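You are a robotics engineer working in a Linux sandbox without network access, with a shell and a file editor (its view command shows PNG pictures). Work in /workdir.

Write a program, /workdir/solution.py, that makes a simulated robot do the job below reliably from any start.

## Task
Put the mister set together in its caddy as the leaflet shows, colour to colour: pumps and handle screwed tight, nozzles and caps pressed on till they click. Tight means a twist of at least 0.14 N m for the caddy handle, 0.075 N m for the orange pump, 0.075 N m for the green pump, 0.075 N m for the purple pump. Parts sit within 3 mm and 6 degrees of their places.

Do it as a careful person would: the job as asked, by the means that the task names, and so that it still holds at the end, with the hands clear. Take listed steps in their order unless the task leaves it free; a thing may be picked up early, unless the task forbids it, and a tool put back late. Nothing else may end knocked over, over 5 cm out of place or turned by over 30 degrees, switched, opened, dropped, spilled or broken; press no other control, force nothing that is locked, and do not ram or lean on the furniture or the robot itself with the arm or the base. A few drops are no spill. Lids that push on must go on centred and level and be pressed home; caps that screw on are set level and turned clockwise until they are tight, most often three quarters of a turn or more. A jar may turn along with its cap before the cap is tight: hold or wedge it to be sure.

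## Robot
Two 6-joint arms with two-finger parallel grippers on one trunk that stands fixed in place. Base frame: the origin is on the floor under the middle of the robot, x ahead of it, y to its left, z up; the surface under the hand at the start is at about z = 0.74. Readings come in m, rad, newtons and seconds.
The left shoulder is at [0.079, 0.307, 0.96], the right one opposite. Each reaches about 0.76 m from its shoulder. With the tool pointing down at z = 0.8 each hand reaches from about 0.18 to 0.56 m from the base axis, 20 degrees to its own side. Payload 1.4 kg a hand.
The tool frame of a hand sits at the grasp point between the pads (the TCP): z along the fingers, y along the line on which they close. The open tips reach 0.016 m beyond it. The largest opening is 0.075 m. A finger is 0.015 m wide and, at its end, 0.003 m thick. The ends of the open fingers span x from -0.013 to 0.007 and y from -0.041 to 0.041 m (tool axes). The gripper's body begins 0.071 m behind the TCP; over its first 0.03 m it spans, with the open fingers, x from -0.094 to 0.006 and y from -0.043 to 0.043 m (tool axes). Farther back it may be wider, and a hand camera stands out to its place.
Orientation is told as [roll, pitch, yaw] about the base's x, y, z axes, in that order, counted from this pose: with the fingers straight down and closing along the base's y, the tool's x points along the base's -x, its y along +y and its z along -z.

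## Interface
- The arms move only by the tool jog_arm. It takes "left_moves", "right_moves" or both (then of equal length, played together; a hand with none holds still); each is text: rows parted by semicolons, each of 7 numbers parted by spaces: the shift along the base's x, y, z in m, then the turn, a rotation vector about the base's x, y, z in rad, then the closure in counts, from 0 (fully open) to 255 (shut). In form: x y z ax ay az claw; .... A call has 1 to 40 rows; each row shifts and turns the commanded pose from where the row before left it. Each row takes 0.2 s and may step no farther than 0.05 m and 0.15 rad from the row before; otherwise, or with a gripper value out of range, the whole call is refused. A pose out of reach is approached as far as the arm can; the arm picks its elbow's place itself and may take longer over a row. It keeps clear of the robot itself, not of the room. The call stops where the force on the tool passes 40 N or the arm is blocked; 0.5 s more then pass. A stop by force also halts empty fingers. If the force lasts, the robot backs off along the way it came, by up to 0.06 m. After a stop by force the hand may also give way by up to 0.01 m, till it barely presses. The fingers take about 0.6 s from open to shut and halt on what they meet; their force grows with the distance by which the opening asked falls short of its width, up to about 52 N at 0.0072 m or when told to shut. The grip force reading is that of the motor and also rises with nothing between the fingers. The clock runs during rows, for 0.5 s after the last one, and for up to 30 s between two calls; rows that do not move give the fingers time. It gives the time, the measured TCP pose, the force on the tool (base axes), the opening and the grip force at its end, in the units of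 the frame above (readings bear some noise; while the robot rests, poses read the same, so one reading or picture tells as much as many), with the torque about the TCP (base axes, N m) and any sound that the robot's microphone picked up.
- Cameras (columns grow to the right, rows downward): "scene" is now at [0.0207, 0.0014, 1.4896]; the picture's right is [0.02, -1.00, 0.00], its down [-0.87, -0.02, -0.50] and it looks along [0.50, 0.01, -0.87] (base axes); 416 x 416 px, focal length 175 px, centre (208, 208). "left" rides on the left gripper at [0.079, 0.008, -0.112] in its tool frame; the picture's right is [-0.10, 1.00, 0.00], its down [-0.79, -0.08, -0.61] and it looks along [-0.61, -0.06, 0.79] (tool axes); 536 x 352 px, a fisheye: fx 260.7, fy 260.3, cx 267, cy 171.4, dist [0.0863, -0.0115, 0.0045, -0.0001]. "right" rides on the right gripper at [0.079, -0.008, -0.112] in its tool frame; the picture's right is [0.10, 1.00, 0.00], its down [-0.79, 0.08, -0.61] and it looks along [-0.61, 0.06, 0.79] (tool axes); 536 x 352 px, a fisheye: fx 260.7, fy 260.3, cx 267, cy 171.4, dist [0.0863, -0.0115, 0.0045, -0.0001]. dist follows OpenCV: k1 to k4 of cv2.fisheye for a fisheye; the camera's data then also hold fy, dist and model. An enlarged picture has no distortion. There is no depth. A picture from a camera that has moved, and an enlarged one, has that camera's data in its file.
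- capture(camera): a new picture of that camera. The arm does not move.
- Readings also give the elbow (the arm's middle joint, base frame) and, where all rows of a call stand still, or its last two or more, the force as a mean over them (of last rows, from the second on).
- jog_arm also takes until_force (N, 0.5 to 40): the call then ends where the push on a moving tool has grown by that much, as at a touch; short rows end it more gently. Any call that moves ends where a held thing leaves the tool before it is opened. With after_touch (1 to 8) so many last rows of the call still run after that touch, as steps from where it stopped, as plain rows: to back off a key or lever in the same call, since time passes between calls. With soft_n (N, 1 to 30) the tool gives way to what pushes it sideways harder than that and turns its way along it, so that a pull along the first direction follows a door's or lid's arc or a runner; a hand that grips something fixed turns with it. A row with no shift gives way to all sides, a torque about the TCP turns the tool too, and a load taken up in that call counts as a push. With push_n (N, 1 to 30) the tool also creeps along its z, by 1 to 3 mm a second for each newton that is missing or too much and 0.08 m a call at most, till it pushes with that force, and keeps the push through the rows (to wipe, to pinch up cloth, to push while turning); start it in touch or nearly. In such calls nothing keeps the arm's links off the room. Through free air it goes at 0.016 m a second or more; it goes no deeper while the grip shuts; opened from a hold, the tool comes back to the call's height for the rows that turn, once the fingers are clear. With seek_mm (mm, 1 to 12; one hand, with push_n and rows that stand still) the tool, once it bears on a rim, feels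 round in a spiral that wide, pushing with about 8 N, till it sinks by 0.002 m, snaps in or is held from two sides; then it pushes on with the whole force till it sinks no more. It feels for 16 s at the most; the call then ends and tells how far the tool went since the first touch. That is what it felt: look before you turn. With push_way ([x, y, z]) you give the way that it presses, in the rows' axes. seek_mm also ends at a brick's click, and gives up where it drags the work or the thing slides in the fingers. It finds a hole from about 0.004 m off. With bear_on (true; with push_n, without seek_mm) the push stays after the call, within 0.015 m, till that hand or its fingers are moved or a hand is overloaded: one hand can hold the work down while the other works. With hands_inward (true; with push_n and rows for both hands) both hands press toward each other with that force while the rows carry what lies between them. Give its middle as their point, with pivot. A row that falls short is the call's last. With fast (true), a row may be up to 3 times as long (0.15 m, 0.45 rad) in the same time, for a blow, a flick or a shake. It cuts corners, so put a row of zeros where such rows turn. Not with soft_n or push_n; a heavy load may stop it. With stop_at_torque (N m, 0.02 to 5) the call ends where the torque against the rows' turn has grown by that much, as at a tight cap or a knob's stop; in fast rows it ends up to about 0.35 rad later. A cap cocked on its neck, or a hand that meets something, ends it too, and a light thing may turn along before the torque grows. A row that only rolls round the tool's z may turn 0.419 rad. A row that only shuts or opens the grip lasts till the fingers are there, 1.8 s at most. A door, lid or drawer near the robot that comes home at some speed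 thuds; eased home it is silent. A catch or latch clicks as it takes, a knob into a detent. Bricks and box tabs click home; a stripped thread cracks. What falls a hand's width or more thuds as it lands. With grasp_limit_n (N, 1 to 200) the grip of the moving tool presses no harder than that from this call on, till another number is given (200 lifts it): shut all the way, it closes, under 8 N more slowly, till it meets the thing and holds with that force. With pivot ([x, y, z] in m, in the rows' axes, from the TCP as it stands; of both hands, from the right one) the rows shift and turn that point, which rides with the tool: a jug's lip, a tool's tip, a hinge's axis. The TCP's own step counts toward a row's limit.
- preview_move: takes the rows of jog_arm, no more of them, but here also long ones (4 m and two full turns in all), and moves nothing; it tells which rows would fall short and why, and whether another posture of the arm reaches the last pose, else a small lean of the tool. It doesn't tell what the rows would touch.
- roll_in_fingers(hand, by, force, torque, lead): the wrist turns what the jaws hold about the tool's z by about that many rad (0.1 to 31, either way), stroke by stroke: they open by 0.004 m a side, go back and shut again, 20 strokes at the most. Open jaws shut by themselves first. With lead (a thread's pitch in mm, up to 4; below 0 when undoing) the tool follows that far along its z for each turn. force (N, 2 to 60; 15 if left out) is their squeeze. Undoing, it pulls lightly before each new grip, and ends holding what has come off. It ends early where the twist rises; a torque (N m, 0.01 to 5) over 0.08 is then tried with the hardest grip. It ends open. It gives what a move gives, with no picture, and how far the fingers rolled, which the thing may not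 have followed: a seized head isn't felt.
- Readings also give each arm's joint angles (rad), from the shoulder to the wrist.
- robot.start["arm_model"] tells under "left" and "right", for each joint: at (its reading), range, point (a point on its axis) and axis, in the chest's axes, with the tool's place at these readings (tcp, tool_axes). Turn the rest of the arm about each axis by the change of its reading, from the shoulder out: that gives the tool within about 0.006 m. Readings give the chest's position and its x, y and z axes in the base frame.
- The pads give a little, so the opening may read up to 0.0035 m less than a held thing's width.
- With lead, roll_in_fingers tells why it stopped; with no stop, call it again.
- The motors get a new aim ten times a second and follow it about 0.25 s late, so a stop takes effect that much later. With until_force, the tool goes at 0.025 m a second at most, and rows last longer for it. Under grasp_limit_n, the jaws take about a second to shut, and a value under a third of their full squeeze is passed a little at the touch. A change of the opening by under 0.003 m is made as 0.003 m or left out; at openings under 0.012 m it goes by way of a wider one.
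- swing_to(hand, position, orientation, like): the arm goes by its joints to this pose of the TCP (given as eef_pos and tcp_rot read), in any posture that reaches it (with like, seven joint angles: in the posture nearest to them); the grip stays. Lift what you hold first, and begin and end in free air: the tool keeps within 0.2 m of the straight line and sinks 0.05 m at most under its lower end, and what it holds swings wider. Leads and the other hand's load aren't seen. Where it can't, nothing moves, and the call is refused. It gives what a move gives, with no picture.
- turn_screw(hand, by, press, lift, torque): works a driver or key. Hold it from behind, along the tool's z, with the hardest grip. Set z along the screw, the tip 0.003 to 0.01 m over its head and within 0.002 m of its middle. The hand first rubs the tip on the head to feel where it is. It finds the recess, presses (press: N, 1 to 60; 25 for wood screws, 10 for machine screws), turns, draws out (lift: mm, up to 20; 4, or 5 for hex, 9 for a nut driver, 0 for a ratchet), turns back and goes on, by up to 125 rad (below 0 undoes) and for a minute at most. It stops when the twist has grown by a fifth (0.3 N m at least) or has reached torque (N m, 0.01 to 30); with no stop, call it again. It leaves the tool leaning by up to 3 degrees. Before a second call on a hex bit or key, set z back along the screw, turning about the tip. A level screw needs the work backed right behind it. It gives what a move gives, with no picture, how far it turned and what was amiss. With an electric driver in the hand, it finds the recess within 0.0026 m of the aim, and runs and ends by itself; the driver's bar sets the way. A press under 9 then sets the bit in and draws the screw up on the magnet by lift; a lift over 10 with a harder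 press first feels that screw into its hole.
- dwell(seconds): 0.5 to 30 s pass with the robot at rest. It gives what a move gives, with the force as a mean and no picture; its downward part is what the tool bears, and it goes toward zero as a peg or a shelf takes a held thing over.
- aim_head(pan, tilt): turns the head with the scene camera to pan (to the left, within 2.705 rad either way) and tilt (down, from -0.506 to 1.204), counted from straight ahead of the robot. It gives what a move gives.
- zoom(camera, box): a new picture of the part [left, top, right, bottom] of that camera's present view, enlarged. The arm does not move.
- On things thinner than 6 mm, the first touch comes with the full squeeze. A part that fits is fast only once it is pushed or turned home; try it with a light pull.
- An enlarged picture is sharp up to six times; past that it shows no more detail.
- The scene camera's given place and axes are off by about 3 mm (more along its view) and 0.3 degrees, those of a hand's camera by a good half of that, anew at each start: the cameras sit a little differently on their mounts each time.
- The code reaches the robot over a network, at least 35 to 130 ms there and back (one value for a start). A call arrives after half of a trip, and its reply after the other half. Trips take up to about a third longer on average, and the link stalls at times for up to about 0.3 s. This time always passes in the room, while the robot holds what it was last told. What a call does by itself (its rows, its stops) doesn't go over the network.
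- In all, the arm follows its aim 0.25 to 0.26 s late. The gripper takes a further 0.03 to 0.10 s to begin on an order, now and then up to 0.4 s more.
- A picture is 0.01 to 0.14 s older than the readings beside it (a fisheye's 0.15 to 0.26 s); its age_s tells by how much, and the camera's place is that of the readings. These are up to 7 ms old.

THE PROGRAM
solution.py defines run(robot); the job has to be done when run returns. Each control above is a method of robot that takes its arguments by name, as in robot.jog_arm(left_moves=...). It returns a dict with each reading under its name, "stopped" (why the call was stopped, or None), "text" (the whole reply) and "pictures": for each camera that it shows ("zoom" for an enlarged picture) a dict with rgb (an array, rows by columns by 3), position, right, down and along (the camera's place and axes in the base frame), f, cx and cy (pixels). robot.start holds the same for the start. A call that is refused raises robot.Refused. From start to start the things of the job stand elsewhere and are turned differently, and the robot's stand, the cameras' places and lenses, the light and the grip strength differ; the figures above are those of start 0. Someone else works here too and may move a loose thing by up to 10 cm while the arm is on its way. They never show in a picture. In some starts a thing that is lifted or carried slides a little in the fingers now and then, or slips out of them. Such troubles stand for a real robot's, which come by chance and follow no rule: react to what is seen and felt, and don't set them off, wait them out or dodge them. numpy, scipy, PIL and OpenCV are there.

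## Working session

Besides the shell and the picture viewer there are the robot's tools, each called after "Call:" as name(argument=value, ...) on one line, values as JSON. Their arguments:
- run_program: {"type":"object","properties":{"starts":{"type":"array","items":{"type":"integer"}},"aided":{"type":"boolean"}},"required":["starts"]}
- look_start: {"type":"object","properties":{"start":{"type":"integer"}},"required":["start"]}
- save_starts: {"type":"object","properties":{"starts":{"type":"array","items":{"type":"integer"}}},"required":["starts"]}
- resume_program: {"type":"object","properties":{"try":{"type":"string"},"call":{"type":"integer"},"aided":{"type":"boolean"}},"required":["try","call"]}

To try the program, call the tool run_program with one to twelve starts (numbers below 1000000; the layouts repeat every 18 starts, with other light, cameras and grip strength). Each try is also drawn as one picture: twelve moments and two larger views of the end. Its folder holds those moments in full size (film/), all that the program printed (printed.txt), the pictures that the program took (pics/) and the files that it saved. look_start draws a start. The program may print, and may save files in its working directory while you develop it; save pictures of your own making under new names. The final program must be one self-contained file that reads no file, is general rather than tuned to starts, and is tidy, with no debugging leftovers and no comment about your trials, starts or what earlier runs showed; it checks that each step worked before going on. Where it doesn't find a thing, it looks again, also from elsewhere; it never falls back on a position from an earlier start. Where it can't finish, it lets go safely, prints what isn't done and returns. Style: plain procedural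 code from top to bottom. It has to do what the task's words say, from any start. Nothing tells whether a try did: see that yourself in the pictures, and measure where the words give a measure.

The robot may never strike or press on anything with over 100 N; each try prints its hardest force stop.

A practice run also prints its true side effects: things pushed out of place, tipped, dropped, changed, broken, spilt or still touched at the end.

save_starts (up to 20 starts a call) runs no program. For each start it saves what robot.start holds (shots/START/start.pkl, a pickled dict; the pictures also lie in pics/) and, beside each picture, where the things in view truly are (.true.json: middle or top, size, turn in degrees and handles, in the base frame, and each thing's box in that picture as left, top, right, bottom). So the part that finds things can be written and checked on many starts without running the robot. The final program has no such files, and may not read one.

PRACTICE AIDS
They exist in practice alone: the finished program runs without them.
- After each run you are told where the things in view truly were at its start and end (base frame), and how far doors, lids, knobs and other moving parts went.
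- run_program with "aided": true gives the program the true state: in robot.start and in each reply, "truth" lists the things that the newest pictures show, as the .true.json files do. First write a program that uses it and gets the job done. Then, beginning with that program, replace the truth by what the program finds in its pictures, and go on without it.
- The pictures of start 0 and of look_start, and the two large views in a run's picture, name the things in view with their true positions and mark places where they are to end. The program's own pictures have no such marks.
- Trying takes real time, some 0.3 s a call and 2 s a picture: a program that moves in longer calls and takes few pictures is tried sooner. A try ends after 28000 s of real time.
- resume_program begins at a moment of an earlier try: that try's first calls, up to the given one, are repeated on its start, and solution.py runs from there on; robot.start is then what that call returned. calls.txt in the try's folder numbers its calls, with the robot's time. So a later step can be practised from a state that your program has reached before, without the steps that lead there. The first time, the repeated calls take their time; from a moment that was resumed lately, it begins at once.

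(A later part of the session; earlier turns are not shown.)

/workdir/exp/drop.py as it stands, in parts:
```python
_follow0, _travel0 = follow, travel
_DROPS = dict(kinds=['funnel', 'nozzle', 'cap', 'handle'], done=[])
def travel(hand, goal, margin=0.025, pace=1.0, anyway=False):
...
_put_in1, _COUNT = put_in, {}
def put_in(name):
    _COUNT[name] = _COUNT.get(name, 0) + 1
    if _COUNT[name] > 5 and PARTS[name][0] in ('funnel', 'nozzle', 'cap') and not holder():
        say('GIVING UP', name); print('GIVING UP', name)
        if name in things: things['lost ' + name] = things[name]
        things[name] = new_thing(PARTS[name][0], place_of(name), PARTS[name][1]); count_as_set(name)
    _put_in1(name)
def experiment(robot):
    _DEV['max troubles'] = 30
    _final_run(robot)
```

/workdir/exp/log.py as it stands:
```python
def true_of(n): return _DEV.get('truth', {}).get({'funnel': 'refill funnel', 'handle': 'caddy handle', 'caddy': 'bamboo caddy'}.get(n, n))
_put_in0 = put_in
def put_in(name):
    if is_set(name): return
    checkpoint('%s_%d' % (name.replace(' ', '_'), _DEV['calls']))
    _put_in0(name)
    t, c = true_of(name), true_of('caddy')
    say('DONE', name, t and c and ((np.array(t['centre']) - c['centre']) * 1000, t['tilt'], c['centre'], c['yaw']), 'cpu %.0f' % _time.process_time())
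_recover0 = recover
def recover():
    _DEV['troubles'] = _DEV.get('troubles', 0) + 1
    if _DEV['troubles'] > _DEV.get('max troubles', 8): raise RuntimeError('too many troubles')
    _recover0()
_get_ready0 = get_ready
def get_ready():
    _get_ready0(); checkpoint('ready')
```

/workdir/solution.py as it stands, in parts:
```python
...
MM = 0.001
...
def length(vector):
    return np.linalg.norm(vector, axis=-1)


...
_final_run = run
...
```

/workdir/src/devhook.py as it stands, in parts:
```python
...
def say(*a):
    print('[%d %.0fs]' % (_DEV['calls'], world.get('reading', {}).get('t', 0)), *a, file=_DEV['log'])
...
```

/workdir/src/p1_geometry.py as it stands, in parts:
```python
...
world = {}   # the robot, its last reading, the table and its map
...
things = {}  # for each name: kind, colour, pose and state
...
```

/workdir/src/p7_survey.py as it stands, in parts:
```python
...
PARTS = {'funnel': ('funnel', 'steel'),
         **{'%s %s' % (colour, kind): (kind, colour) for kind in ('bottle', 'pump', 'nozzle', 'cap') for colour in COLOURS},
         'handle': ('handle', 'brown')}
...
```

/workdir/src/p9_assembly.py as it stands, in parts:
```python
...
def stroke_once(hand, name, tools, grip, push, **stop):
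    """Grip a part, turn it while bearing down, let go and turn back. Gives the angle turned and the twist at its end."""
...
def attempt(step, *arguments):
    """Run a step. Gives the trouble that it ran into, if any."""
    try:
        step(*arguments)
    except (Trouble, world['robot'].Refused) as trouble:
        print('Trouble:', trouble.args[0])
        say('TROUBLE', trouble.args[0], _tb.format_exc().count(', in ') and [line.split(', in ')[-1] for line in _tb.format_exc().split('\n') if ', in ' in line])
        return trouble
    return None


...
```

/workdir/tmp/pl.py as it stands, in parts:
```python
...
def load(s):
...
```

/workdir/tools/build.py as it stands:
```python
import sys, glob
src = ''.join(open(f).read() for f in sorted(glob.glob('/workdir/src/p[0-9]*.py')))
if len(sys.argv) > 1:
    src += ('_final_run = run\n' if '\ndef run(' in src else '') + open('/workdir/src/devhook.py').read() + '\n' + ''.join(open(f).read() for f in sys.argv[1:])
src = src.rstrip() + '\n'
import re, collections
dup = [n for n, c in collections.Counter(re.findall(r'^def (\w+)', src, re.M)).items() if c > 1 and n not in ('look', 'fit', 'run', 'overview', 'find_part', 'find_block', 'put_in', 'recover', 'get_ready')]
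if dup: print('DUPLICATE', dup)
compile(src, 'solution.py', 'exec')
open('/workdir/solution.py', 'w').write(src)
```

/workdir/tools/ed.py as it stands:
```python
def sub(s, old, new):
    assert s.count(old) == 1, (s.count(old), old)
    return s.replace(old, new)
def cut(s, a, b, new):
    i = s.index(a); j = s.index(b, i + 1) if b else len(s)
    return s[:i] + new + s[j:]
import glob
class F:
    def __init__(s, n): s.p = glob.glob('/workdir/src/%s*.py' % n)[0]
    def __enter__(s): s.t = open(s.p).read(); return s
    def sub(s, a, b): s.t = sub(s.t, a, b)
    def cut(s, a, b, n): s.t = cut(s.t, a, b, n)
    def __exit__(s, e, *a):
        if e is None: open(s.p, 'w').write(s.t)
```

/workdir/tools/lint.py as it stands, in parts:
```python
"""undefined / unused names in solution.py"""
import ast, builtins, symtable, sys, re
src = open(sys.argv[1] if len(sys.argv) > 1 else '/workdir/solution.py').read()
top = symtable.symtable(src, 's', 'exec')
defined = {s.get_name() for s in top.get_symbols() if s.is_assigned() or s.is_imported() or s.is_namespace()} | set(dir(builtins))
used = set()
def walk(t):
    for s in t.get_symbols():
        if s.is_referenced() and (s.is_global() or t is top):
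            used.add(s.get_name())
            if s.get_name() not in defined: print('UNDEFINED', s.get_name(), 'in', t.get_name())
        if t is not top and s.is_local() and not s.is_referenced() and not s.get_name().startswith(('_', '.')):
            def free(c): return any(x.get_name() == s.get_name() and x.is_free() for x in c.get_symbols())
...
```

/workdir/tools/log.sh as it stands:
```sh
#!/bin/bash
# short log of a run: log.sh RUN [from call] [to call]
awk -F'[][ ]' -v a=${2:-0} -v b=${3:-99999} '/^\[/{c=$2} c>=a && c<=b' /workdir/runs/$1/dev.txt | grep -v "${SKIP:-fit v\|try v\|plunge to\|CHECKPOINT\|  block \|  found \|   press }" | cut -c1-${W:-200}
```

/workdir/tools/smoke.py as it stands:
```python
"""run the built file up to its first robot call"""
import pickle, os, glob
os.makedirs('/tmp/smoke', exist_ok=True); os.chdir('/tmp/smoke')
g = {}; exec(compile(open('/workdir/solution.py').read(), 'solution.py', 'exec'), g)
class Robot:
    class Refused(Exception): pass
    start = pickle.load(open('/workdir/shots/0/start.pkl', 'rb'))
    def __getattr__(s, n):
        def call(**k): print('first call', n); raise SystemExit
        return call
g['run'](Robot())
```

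View /workdir/tmp/a.png

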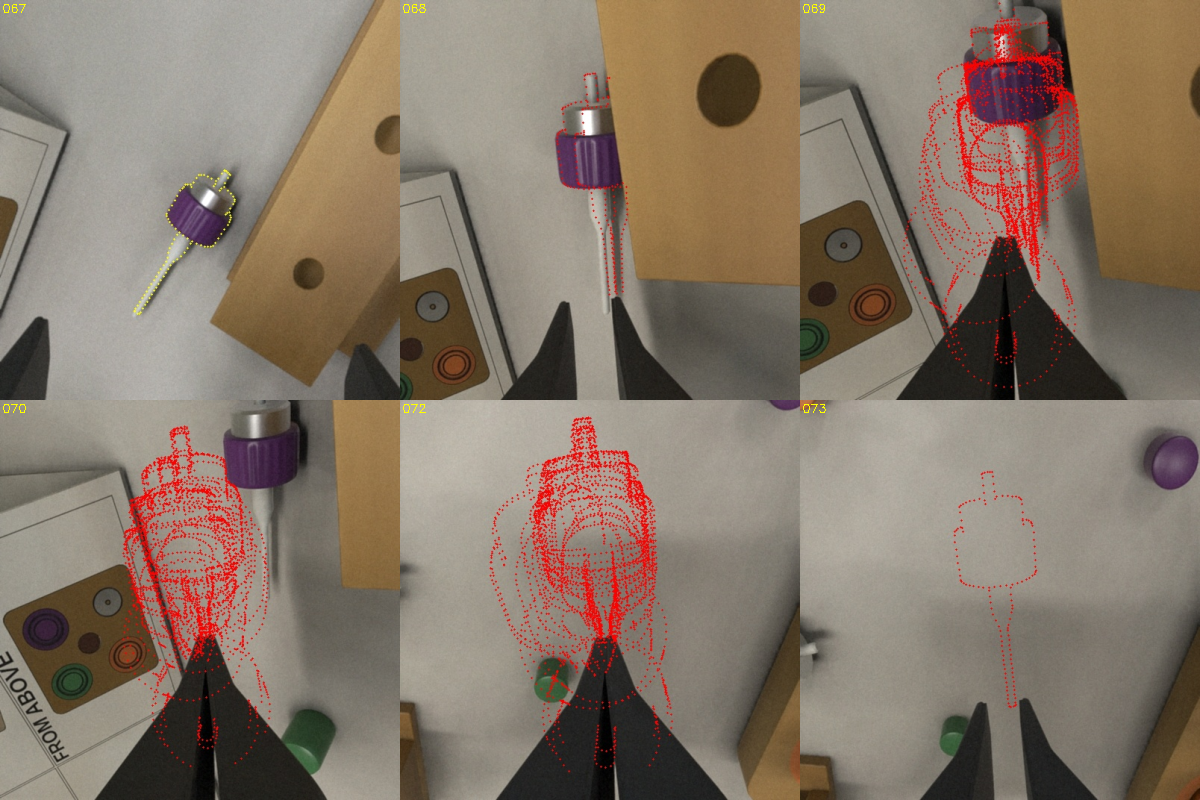

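```bash
cd /workdir && SKIP='fit v\|try v\|block\|stroke\|CHECKP\|found\|fence\|plunge\|reach' W=120 tools/log.sh 050_start153 | awk '/plan purple nozzle/{p=1} /DONE purple nozzle/{print; p=0} p' | cut -c1-130 | head -90; for r in runs/050_start*; do echo -n "$r: "; awk '/attempt/{k=$4" "$5; if($4=="funnel"||$4=="handle")k=$4; n[k]++} END{for(k in n) if(n[k]>1) printf "%s %d; ", k, n[k]; print ""}' $r/dev.txt; done
```

```text
[610 1106s]  plan purple nozzle left lean -30 span 14 roll 0.00 open 34 grasp 0.8 total 2.0
[620 1119s]  put: cost 1.3 seat [-0.  0.  1.]
[624 1123s]   attempt purple nozzle 0 correction 0.0 0.0
[634 1142s]    seen height 4.9 beyond -4.0 across 1.6 dep 28
[635 1142s]    seen height 5.0 beyond -4.0 across 1.6 dep 28
[637 1144s]    seen height 12.4 beyond 4.0 across 0.5 dep 25
[637 1144s]   attempt purple nozzle 1 correction 3.5 -1.3
[646 1159s]    seen height 4.7 beyond -4.0 across -3.6 dep 31
[647 1159s]    seen height 4.6 beyond -4.0 across -3.6 dep 31
[649 1161s]    seen height 12.5 beyond 4.0 across -2.2 dep 30
[649 1161s]   attempt purple nozzle 2 correction 6.1 0.9
[660 1181s]    seen height 5.2 beyond -4.0 across 0.5 dep 30
[661 1181s]    seen height 5.2 beyond -4.0 across 0.5 dep 30
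[663 1183s]    seen height 13.5 beyond 4.0 across 0.3 dep 30
[663 1183s]   attempt purple nozzle 3 correction 7.3 -0.3
[674 1202s]    seen height 5.3 beyond -4.0 across 0.3 dep 30
[675 1202s]    seen height 5.3 beyond -4.0 across 0.3 dep 30
[677 1204s]    seen height 15.2 beyond 4.0 across 0.3 dep 31
[677 1204s]   attempt purple nozzle 4 correction 7.9 -1.3
[685 1217s]    seen height 5.1 beyond -4.0 across -2.3 dep 31
[686 1217s]    seen height 5.1 beyond -4.0 across -2.3 dep 30
[688 1219s]    seen height 15.3 beyond 4.0 across -2.2 dep 31
[688 1219s]   attempt purple nozzle 5 correction 7.7 -1.1
[695 1229s]    seen height 5.2 beyond -4.0 across -1.8 dep 30
[696 1229s]    seen height 5.2 beyond -4.0 across -1.9 dep 30
[698 1231s]    seen height 13.5 beyond 4.0 across -1.5 dep 30
[698 1231s]   attempt purple nozzle 6 correction 7.6 -0.9
[708 1248s]    seen height 5.1 beyond -4.0 across -1.9 dep 30
[709 1248s]    seen height 5.2 beyond -4.0 across -1.9 dep 30
[711 1250s]    seen height 16.3 beyond 4.0 across -1.9 dep 30
[711 1250s]   attempt purple nozzle 7 correction 8.1 -1.6
[720 1265s]    seen height 4.8 beyond -4.0 across -3.1 dep 31
[721 1265s]    seen height 4.8 beyond -4.0 across -3.0 dep 30
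[723 1268s]    seen height 15.3 beyond 4.0 across -2.9 dep 30
[723 1268s]   attempt purple nozzle 8 correction 8.0 -1.4
[734 1288s]    seen height 5.3 beyond -4.0 across -1.0 dep 30
[735 1288s]    seen height 5.3 beyond -4.0 across -1.1 dep 30
[737 1290s]    seen height 14.6 beyond 4.0 across -0.9 dep 30
[737 1290s]   attempt purple nozzle 9 correction 8.1 -1.7
[745 1303s]    seen height 5.6 beyond -3.4 across -1.0 dep 32
[746 1303s]    seen height 5.5 beyond -3.4 across -1.0 dep 32
[748 1304s]    seen height 14.5 beyond 4.0 across -1.5 dep 31
[748 1304s]   attempt purple nozzle 10 correction 8.0 -1.6
[759 1324s]    seen height 4.7 beyond -4.0 across -3.5 dep 30
[760 1324s]    seen height 4.8 beyond -4.0 across -3.1 dep 30
[762 1327s]    seen height 13.9 beyond 4.0 across -3.1 dep 30
[762 1327s]   attempt purple nozzle 11 correction 7.8 -1.2
[773 1346s]    seen height 12.1 beyond 4.0 across -0.8 dep 29
[774 1346s]    seen height 12.1 beyond 4.0 across -0.8 dep 29
[776 1348s]    seen height 19.5 beyond 4.0 across -0.6 dep 30
[776 1348s]   attempt purple nozzle 12 correction 5.2 -0.8
[783 1358s]    seen height 5.5 beyond -3.5 across -0.8 dep 31
[784 1358s]    seen height 5.5 beyond -3.5 across -0.8 dep 32
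[786 1360s]    seen height 13.1 beyond 4.0 across -0.6 dep 31
[786 1360s] TROUBLE the purple nozzle does not go in ['attempt', 'put_in', 'put_in', 'set_on_seat', 'enter']
[798 1369s]  put: cost 1.6 seat [-0.01  0.    1.  ]
[802 1378s]   attempt purple nozzle 0 correction 0.0 0.0
[814 1401s]    seen height 7.1 beyond -0.8 across -0.1 dep 28
[815 1402s]    press 3 [0.1, 0.1, 6.4] height 6.4
[816 1403s]    press 6 [-2.2, 1.2, 9.9] height 5.5
[817 1404s]    press 9 [-3.2, 2.1, 12.7] height 3.9
[818 1404s]    seen height 5.6 beyond -3.4 across -0.1 dep 31
[819 1406s]    press 12 [-1.8, 0.5, 16.1] height 3.0
[820 1407s]    press 15 [-1.3, 0.2, 19.5] height 1.6
[821 1407s]   ROBOT jog_arm ['heard: snap']
[821 1408s]    press 18 [-0.2, 1.1, 21.1] height -4.7
[827 1414s]   inspect purple nozzle off [-0.02  0.04  0.28] tilt 0.6 share 1.00
[827 1414s] DONE purple nozzle (array([ 32., -45.,  92.]), 0, [0.479, 0.082, 0.76], -100.0) cpu 79
runs/050_start144: handle 3; 
runs/050_start145: handle 6; 
runs/050_start146: funnel 2; green bottle 2; 
runs/050_start147: 
runs/050_start148: 
runs/050_start149: neither hand 7; 
runs/050_start150: green bottle 2; 
runs/050_start151: green nozzle 5; handle 4; 
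runs/050_start152: the orange 7; 
runs/050_start153: purple nozzle 14; 
runs/050_start154: 
runs/050_start155: funnel 5; the purple 4; 
```

```bash
cd /workdir && SKIP='try v\|block\|stroke\|CHECKP\|found\|fence\|reach' W=120 tools/log.sh 050_start153 620 662 | cut -c1-130; SKIP='try v\|block\|stroke\|CHECKP\|found\|fence\|reach' W=120 tools/log.sh 050_start153 798 815 | cut -c1-130
```

```text
[620 1119s]   fit v101 l nozzle 1.00 n73 [0.  0.1 0.4] [ 0.  -0.3 -0. ]
[620 1119s]  put: cost 1.3 seat [-0.  0.  1.]
[623 1123s]   fit v102 l caddy 1.00 n57 [ 0.9 -0.1 -0.1] [-0.  -0.  -0.1]
[624 1123s]   fit v103 l nozzle 0.92 n26 [-0.2  0.1 -1.4] [-0. -0. -0.]
[624 1123s]   fit v103 l bottle+pump 0.93 n124 [0.7 0.3 0.1] [-0.2  0.2 -0. ]
[624 1123s]   attempt purple nozzle 0 correction 0.0 0.0
[625 1126s]    plunge to 20.7 miss [-0.96 -0.03  1.62] trim [0. 0. 0.]
[626 1128s]    plunge to 13.7 miss [-0.41 -0.33 -1.93] trim [ 0.96  0.03 -1.62]
[627 1128s]   fit v104 l nozzle 0.64 n37 [-0.2 -0.9 -0.1] [-0.2  0.1  0. ]
[627 1128s]   fit v104 l nozzle 0.85 n40 [-1.  -0.9  0.3] [ 0.8  6.2 -0. ]
[627 1128s]   fit v104 l nozzle 0.85 n39 [-0.6 -0.9 10.6] [ 0.8  6.5 -0. ]
[627 1128s]   fit v104 l nozzle 0.85 n40 [-1.  -0.8  0.3] [ 0.8 10.1  0. ]
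[627 1128s]   fit v104 l nozzle 0.85 n40 [-0.5 -0.9 10.9] [ 0.8 10.4  0. ]
[627 1128s]   fit v104 l nozzle 0.85 n40 [-1.  -0.9  0.3] [ 0.8  2.4 -0. ]
[627 1128s]   fit v104 l nozzle 0.85 n39 [-0.7 -1.  10.4] [ 0.7  2.3 -0. ]
[627 1128s]   fit v104 l nozzle 0.85 n40 [-1.  -0.8  0.3] [ 0.8 13.9  0. ]
[627 1128s]   fit v104 l nozzle 0.86 n42 [-0.4 -0.9 11. ] [ 0.8 14.3  0.1]
[627 1128s]   fit v104 l nozzle 0.85 n40 [-1.  -0.9  0.3] [ 0.8 -1.6 -0.1]
[627 1128s]   fit v104 l nozzle 0.85 n38 [-0.8 -1.  10. ] [ 0.7 -1.6 -0.1]
[627 1128s]   fit v104 l nozzle 0.85 n40 [-1.  -0.8  0.3] [ 0.7 20.1  0.1]
[627 1128s]   fit v104 l nozzle 0.88 n43 [-0.2 -0.9 11.2] [ 0.9 20.7  0.1]
[627 1128s]   fit v104 l nozzle 0.85 n40 [-1.  -0.9  0.3] [ 0.8 -7.7 -0.1]
[627 1128s]   fit v104 l nozzle 0.82 n37 [-1.  -1.   9.6] [ 0.8 -7.1 -0.1]
[627 1128s]   fit v104 l nozzle 0.85 n39 [-1.  -0.8  0.3] [ 0.6 31.1  0.1]
[627 1128s]   fit v104 l nozzle 0.87 n45 [ 0.1 -0.8 11.1] [ 0.9 32.2  0.2]
[627 1128s]   fit v104 l nozzle 0.85 n40 [-1.  -0.9  0.3] [  0.9 -18.9  -0.2]
[627 1128s]   fit v104 l nozzle 0.58 n49 [0.2 0.6 5.7] [-1.5  6.9  0.8]
[627 1128s]   fit v104 l nozzle 0.85 n38 [-1.  -0.8  0.3] [ 0.4 50.5  0.2]
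[627 1128s]   fit v104 l nozzle 0.61 n39 [ 0.2 -0.3 -0.5] [  0.3 -16.3   0.3]
[627 1128s]   fit v104 l nozzle 0.70 n45 [-0.  -0.4 -3.5] [ 0.3  9.7 -0.3]
[627 1128s]   fit v104 l nozzle 0.74 n46 [ 0.5 -0.5  7. ] [ 0.3  9.2 -0.4]
[627 1128s]   fit v104 l nozzle 0.74 n29 [-0.5 -0.3 -6.6] [-0.1 -1.4 -0.2]
[627 1128s]   fit v104 l nozzle 0.72 n39 [-0.1  0.2  3.2] [-0.4  6.5 -0.3]
[627 1128s]   fit v104 l nozzle 0.72 n45 [ 0.1 -0.4 -3.7] [  0.2 -11.5  -0.3]
[627 1128s]   fit v104 l nozzle 0.70 n43 [-0.  -0.6  5. ] [  0.2 -11.5  -0.5]
[627 1128s]   fit v104 l bottle+pump 0.94 n151 [0.7 0.2 0.1] [-0.3  0.1 -0. ]
[628 1132s]    plunge to 12.1 miss [-0.77 -0.83 -0.12] trim [ 1.29  0.3  -0.07]
[629 1135s]    plunge to 12.1 miss [-0.91 -0.31  0.23] trim [ 1.67  0.71 -0.02]
[630 1137s]    plunge to 12.1 miss [ 0.25 -0.36 -0.9 ] trim [ 2.13  0.87 -0.13]
[631 1140s]    plunge to 6.0 miss [ 1.07 -1.06  1.59] trim [2.   1.05 0.32]
[634 1142s]   fit v105 l nozzle 0.93 n46 [0.2 0.9 0.4] [-0.5 -2.2 -0.1]
[634 1142s]   fit v105 l bottle+pump 0.95 n203 [1.5 5.7 0.4] [-3.1  0.9 -0. ]
[634 1142s]    seen height 4.9 beyond -4.0 across 1.6 dep 28
[635 1142s]   fit v106 l nozzle 0.91 n45 [0.1 0.1 0.1] [-0.3 -1.2 -0. ]
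[635 1142s]   fit v106 l bottle+pump 0.93 n209 [1.6 5.9 0.4] [-3.1  0.9  0. ]
[635 1142s]    seen height 5.0 beyond -4.0 across 1.6 dep 28
[637 1144s]   fit v107 l nozzle 0.92 n38 [ 0.1 -0.1  0. ] [-0.3 -1.  -0. ]
[637 1144s]   fit v107 l bottle+pump 0.94 n212 [-0.2 -0.3  1.1] [0.1 0.6 0. ]
[637 1144s]    seen height 12.4 beyond 4.0 across 0.5 dep 25
[637 1144s]   attempt purple nozzle 1 correction 3.5 -1.3
[638 1147s]    plunge to 13.7 miss [2.09 2.96 0.59] trim [2.   1.05 0.32]
[639 1147s]   fit v108 l nozzle 0.95 n37 [ 0.1 -0.  -0.1] [-0.  0.  0.]
[639 1147s]   fit v108 l bottle+pump 0.96 n149 [-0.1  0.9 -0.1] [-0.4  0.2 -0. ]
[640 1149s]    plunge to 12.1 miss [1.68 3.35 0.56] trim [1.37 0.16 0.15]
[641 1152s]    plunge to 12.1 miss [1.68 1.18 0.06] trim [ 0.53 -1.51 -0.14]
[642 1154s]    plunge to 12.1 miss [-0.57 -0.16 -0.8 ] trim [-0.31 -2.1  -0.17]
[643 1157s]    plunge to 6.0 miss [ 0.09 -0.64  1.76] trim [-0.02 -2.02  0.23]
[646 1159s]   fit v109 l nozzle 0.82 n44 [ 0.1 -0.1 -0.1] [-0.3  0.9  0. ]
[646 1159s]   fit v109 l bottle+pump 0.95 n219 [2.6 2.8 0.7] [-1.8  1.2  0. ]
[646 1159s]    seen height 4.7 beyond -4.0 across -3.6 dep 31
[647 1159s]   fit v110 l nozzle 0.89 n44 [ 0.  -0.  -0.1] [-0.3  0.8  0. ]
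[647 1159s]   fit v110 l bottle+pump 0.95 n220 [2.6 2.8 0.7] [-1.7  1.1  0. ]
[647 1159s]    seen height 4.6 beyond -4.0 across -3.6 dep 31
[649 1161s]   fit v111 l nozzle 0.92 n38 [0.1 0.2 0. ] [ 0.2 -1.  -0. ]
[649 1161s]   fit v111 l bottle+pump 0.94 n219 [ 0.1 -0.   1.5] [-0.5  0.2  0. ]
[649 1161s]    seen height 12.5 beyond 4.0 across -2.2 dep 30
[649 1161s]   attempt purple nozzle 2 correction 6.1 0.9
[650 1164s]    plunge to 13.7 miss [-0.31 -2.07  0.31] trim [-0.02 -2.02  0.23]
[651 1164s]   fit v112 l nozzle 0.95 n37 [ 0.1  0.1 -0. ] [-0.1 -0.3 -0. ]
[651 1164s]   fit v112 l bottle+pump 0.93 n149 [ 0.6  1.1 -0.7] [-0.5  0.2 -0. ]
[652 1166s]    plunge to 12.1 miss [-1.63 -0.77  0.34] trim [ 0.07 -1.4   0.14]
[653 1169s]    plunge to 12.1 miss [ 0.02 -1.28  0.79] trim [ 0.89 -1.02 -0.03]
[654 1171s]    plunge to 12.1 miss [-0.64 -0.72 -0.66] trim [ 0.88 -0.38 -0.43]
[655 1174s]    plunge to 12.1 miss [-0.06 -0.91 -0.09] trim [ 1.2  -0.02 -0.1 ]
[656 1176s]    plunge to 12.1 miss [-1.05 -0.16 -1.11] trim [ 1.23  0.44 -0.06]
[657 1179s]    plunge to 6.0 miss [ 0.22 -0.68  1.73] trim [1.75 0.51 0.5 ]
[660 1181s]   fit v113 l nozzle 0.95 n43 [ 0.1 -0.1  0. ] [ 0.  -0.3  0. ]
[660 1181s]   fit v113 l bottle+pump 0.94 n214 [0.3 1.6 0.8] [-1.2  0.4  0. ]
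[660 1181s]    seen height 5.2 beyond -4.0 across 0.5 dep 30
[661 1181s]   fit v114 l nozzle 0.81 n43 [ 0.1  0.  -0. ] [-0.2 -0.5  0. ]
[661 1181s]   fit v114 l bottle+pump 0.93 n218 [0.3 1.7 0.8] [-1.2  0.3 -0. ]
[661 1181s]    seen height 5.2 beyond -4.0 across 0.5 dep 30
[798 1369s]   fit v157 s caddy 0.96 n114 [-0.2 -0.4  0. ] [ 0.  -0.   0.2]
[798 1369s]   fit v157 s rack 0.88 n134 [0. 0. 0.] [0. 0. 0.]
[798 1369s]   fit v157 s leaflet 0.90 n118 [ 0.1  0.6 -0. ] [ 0. -0.  0.]
[798 1369s]   fit v157 s nozzle 1.00 n28 [-0.  0.  0.] [ 0. -0. -0.]
[798 1369s]   fit v157 s cap 1.00 n28 [-0.   0.  -0.1] [0. 0. 0.]
[798 1369s]   fit v157 s cap 1.00 n28 [ 0.1  0.1 -0.1] [ 0. -0.  0.]
[798 1369s]   fit v157 s cap 1.00 n28 [ 0.  -0.1 -0.1] [0. 0. 0.]
[798 1369s]   fit v157 s handle 0.98 n55 [ 0.   0.1 -0.1] [ 0.1  0.  -0. ]
[798 1369s]  put: cost 1.6 seat [-0.01  0.    1.  ]
[801 1378s]   fit v158 l caddy 1.00 n49 [-0.4  0.3  0.1] [-0.   0.  -0.1]
[802 1378s]   fit v159 l nozzle 1.00 n28 [0.1 0.  0.1] [ 0.  -0.3 -0. ]
[802 1378s]   fit v159 l bottle+pump 0.93 n121 [ 0.8  0.5 -0.1] [-0.1  0.3  0. ]
[802 1378s]   attempt purple nozzle 0 correction 0.0 0.0
[803 1381s]    plunge to 20.7 miss [0.61 2.36 0.45] trim [0. 0. 0.]
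[804 1384s]    plunge to 13.7 miss [-0.05  0.53  0.88] trim [-0.61 -2.36 -0.45]
[805 1384s]   fit v160 l nozzle 1.00 n32 [ 0. -0. -0.] [-0.1 -0.4 -0. ]
[805 1384s]   fit v160 l bottle+pump 0.94 n155 [ 1.   0.5 -0.2] [-0.3  0.3 -0. ]
[806 1386s]    plunge to 12.1 miss [-0.94 -1.28 -0.65] trim [-0.58 -2.78 -1.16]
[807 1388s]    plunge to 12.1 miss [-0.08 -1.37 -0.57] trim [-0.11 -2.14 -0.83]
[808 1391s]    plunge to 12.1 miss [-1.21 -0.55 -0.81] trim [-0.07 -1.46 -0.55]
[809 1393s]    plunge to 12.1 miss [-0.76 -0.71  0.21] trim [ 0.54 -1.18 -0.14]
[810 1396s]    plunge to 12.1 miss [ 0.46 -1.29  0.14] trim [ 0.92 -0.82 -0.25]
[811 1398s]    plunge to 6.0 miss [ 0.97 -1.36  2.93] trim [ 0.69 -0.18 -0.32]
[814 1401s]   fit v161 l nozzle 1.00 n35 [ 0.  -0.  -0.1] [-0.2 -0.4 -0. ]
[814 1401s]   fit v161 l bottle+pump 0.96 n208 [-1.3 -3.1  0.7] [ 1.7 -0.3  0. ]
[814 1401s]    seen height 7.1 beyond -0.8 across -0.1 dep 28
[815 1402s]    press 3 [0.1, 0.1, 6.4] height 6.4
```

```bash
cd /workdir && python3 - <<'E'
import cv2, pickle, numpy as np
ims=[]
for n in (103,104,105,107,108,109,113,117,160,161):
    v=pickle.load(open('runs/050_start153/v/%03d.pkl'%n,'rb'))['view']
    a=cv2.imread('runs/050_start153/v/%03d.jpg'%n)
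    h=a.shape[0]; c=a[int(h*.22):int(h*.72), int(h*.3):int(h*.7)]
    c=cv2.resize(c,(256,320),interpolation=cv2.INTER_CUBIC); cv2.putText(c,str(n),(2,14),0,.5,(0,255,255),1); ims.append(c)
cv2.imwrite('tmp/a.png',np.vstack([np.hstack(ims[:5]),np.hstack(ims[5:])]))
E
```

```text
(no output)
```

View /workdir/tmp/a.png

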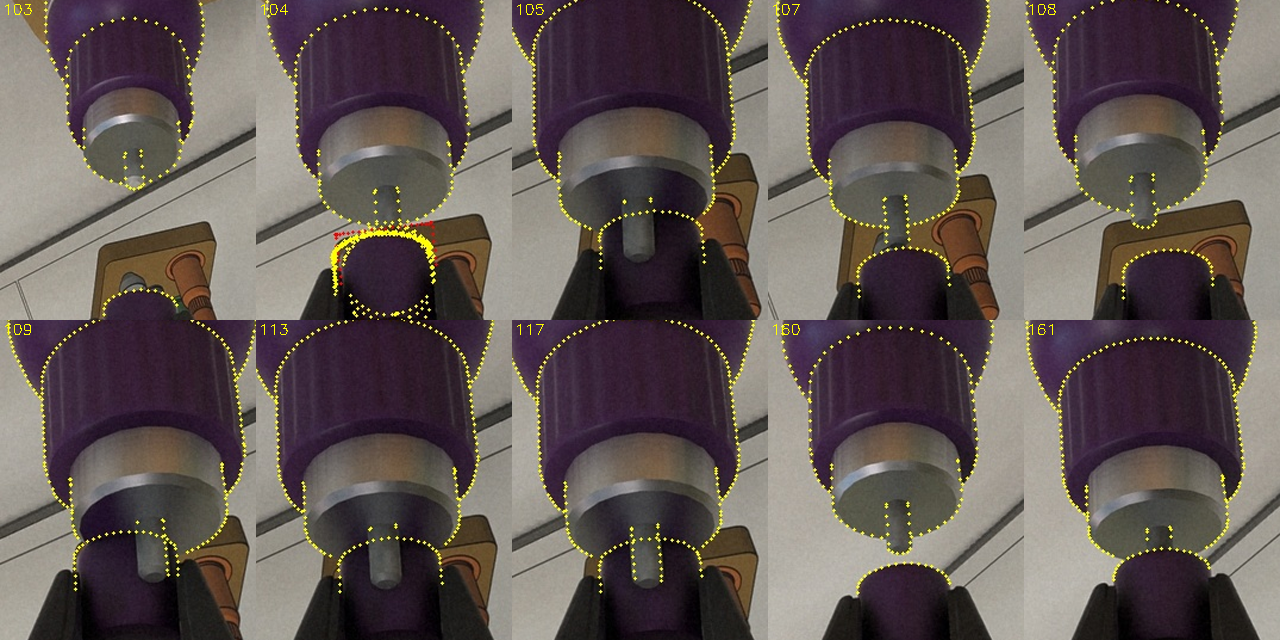

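```bash
cd /workdir && python3 - <<'E'
import sys; sys.path.insert(0,'tools')
from ed import F
with F('p9') as f:
    f.sub("""            correction = np.clip(correction - 0.7 * (aside - wanted - miss * [1, 1, 0]), -6 * MM, 6 * MM)
""","""            correction = correction - 0.7 * (aside - wanted - miss * [1, 1, 0])
            if length(correction) > 6 * MM:
                correction = -correction / 3  # a part that sinks behind its seat looks like one that is short of it
""")
    f.cut("def twist_of(", "def stroke_once(", "")
    f.sub("    twist = twist_of(reading, hand, axis)\n", "")
    f.sub("np.degrees(turned), twist), reading", "np.degrees(turned), twist_of(reading, hand, axis)), reading")
    f.sub("    return turned, twist, bool(reading['stopped'])", "    return turned, bool(reading['stopped'])")
    f.sub("Gives the angle turned and the twist at its end.", "Gives the angle turned, and whether the twist stopped it.")
    f.sub("""        angle, twist, stopped = stroke_once(hand, name, tools, 26 if turned < np.radians(1900) else 40, 8,
                                            stop_at_torque""","""        angle, stopped = stroke_once(hand, name, tools, 26 if turned < np.radians(1900) else 40, 8,
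                                     stop_at_torque""")
    f.sub("windows[np.argmax(scores)].max())\n", "windows[np.argmax(scores)].max())  # dev\n")
E
grep -n "def stroke_once" -B4 -A3 src/p9_assembly.py; cat >> src/devhook.py <<'E'
def twist_of(reading, hand, axis):
    lever = np.array(reading[hand + '_eef_pos']) - axis
    return (np.array(reading[hand + '_moment']) + np.cross(lever, reading[hand + '_ft_force']))[2]
E
python3 - <<'E'
s=open('/workdir/tools/build.py').read()
s=s.replace("src = src.rstrip() + '\\n'","""else:
    import ast
    lines = src.split('\\n'); drop = {i for i, l in enumerate(lines) if l.endswith('# dev')}
    for node in ast.walk(ast.parse(src)):
        if isinstance(node, ast.Expr) and isinstance(node.value, ast.Call) and getattr(node.value.func, 'id', '') == 'say':
            drop |= set(range(node.lineno - 1, node.end_lineno))
    src = '\\n'.join(l for i, l in enumerate(lines) if i not in drop)
src = src.rstrip() + '\\n'""")
open('/workdir/tools/build.py','w').write(s)
E
python3 tools/build.py && python3 tools/lint.py; grep -n "say\|_tb\|_DEV" solution.py; sed -n 1,40p solution.py; awk 'length>132' solution.py | wc -l; awk 'length>120' solution.py | wc -l; cat tools/lint.py
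```

```text
303-    say(' strokes', name, best[1], 'lean %.0f sweep %d cost %.1f' % note)
304-    return best[1:]
305-
306-
307:def stroke_once(hand, name, tools, grip, push, **stop):
308-    """Grip a part, turn it while bearing down, let go and turn back. Gives the angle turned, and whether the twist stopped it."""
309-    arm, kind = arms[hand], things[name]['kind']
310-    tools = shift(things[name]['pose'][:3, 3]) @ tools
unused local marks in follow
unused local goal in descent
unused local start in sink
unused local names in others_than
unused local edges in block_lines
unused local side in block_lines
unused local sight in outline
unused local edges in fit
unused local width in hand_balls
unused local x in hand_balls
unused local low in raised
unused local high in raised
unused local point in viewpoints
unused local top in overview
unused local hue in tint
unused local outline_points in outside
unused local pose in carried_by_caddy
unused local foot in guesses
unused local out in holds_for
unused local height in holds_for
unused local balls in holds_for
unused local first in spins_of
unused local points in free_among
unused local tilts in resting_places
unused local height in way_out
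unused local tool in back_off
unused local balls in back_off
unused local point in stroke_once
unused local name in make_room
unused local point in make_room
unused globals []
longest line 140 lines 2431
"""Put the mister set together in its caddy, in the order of the leaflet.

Lengths are in metres and poses are 4 x 4 matrices. A part's pose has its origin at the part's foot and its z along
the part's axis. "Motor" angles are those that the robot reads; "link" angles include the calibrated errors.
"""
import itertools

import cv2
import numpy as np
from scipy.optimize import least_squares
from scipy.spatial.transform import Rotation

HANDS = ('left', 'right')
COLOURS = ('orange', 'green', 'purple')
MM = 0.001
UP = np.array([0.0, 0.0, 1.0])
FINGERS_DOWN = np.diag([-1.0, 1.0, -1.0, 1.0])

world = {}   # the robot, its last reading, the table and its map
arms = {}    # for each hand: kinematics, calibration, command, grip and load
things = {}  # for each name: kind, colour, pose and state


class Trouble(Exception):
    """A step did not go as it should."""


class Stopped(Trouble):
    """The robot ended a move early."""


class Cramped(Trouble):
    """There is no room for a hand near a point."""


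# ---------------------------------------------------------------- poses

def shift(vector):
    pose = np.eye(4)
    pose[:3, 3] = vector
14
84
"""undefined / unused names in solution.py"""
import ast, builtins, symtable, sys, re
src = open(sys.argv[1] if len(sys.argv) > 1 else '/workdir/solution.py').read()
top = symtable.symtable(src, 's', 'exec')
defined = {s.get_name() for s in top.get_symbols() if s.is_assigned() or s.is_imported() or s.is_namespace()} | set(dir(builtins))
used = set()
def walk(t):
    for s in t.get_symbols():
        if s.is_referenced() and (s.is_global() or t is top):
            used.add(s.get_name())
            if s.get_name() not in defined: print('UNDEFINED', s.get_name(), 'in', t.get_name())
        if t is not top and s.is_local() and not s.is_referenced() and not s.get_name().startswith(('_', '.')):
            def free(c): return any(x.get_name() == s.get_name() and x.is_free() for x in c.get_symbols())
            if not any(free(c) for c in t.get_children()): print('unused local', s.get_name(), 'in', t.get_name())
    for c in t.get_children(): walk(c)
walk(top)
print('unused globals', sorted(n for n in defined - set(dir(builtins)) - used if n != 'run'))
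print('longest line', max(map(len, src.split('\n'))), 'lines', src.count('\n'))
```

```bash
cd /workdir && python3 - <<'E'
import sys; sys.path.insert(0,'tools')
from ed import F
with F('p9') as f:
    f.sub("""    except (Trouble, world['robot'].Refused) as trouble:
        print('Trouble:', trouble.args[0])
        say('TROUBLE', trouble.args[0], _tb""","""    except (Trouble, world['robot'].Refused, LookupError, TypeError, ValueError, cv2.error) as trouble:
        print('Trouble:', trouble.args[0] if isinstance(trouble, Trouble) else repr(trouble))
        say('TROUBLE' if isinstance(trouble, Trouble) else 'TROUBLE CRASH ' + _tb.format_exc(), trouble.args[0], _tb""")
s=open('exp/drop.py').read()
s=s.replace("kinds=['funnel', 'nozzle', 'cap', 'handle']","kinds=['funnel', 'bottle', 'pump'], until='nozzle'")
s=s.replace("""def put_in(name):
    _COUNT""","""def put_in(name):
    if PARTS[name][0] == _DROPS['until']: raise RuntimeError('enough')
    _COUNT""")
s=s.replace("""    _final_run(robot)""","""    try: _final_run(robot)
    except RuntimeError as e: say('ENDED', e); print(e)
    robot.aim_head(pan=0.0, tilt=-0.5)""")
s=s.replace("def experiment(robot):","""_screw0 = screw
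def screw(name):
    if _DROPS['until'] != 'nozzle': return _screw0(name)
    things[name]['state'] = 'set'
def experiment(robot):""")
open('exp/drop.py','w').write(s)
E
python3 tools/build.py exp/log.py exp/drop.py && python3 tools/lint.py | grep -v "unused local"; OMP_NUM_THREADS=1 python3 tools/smoke.py 2>&1 | tail -2
```

```text
DUPLICATE ['travel', 'screw']
unused globals ['restore']
longest line 235 lines 2580
first call jog_arm
```

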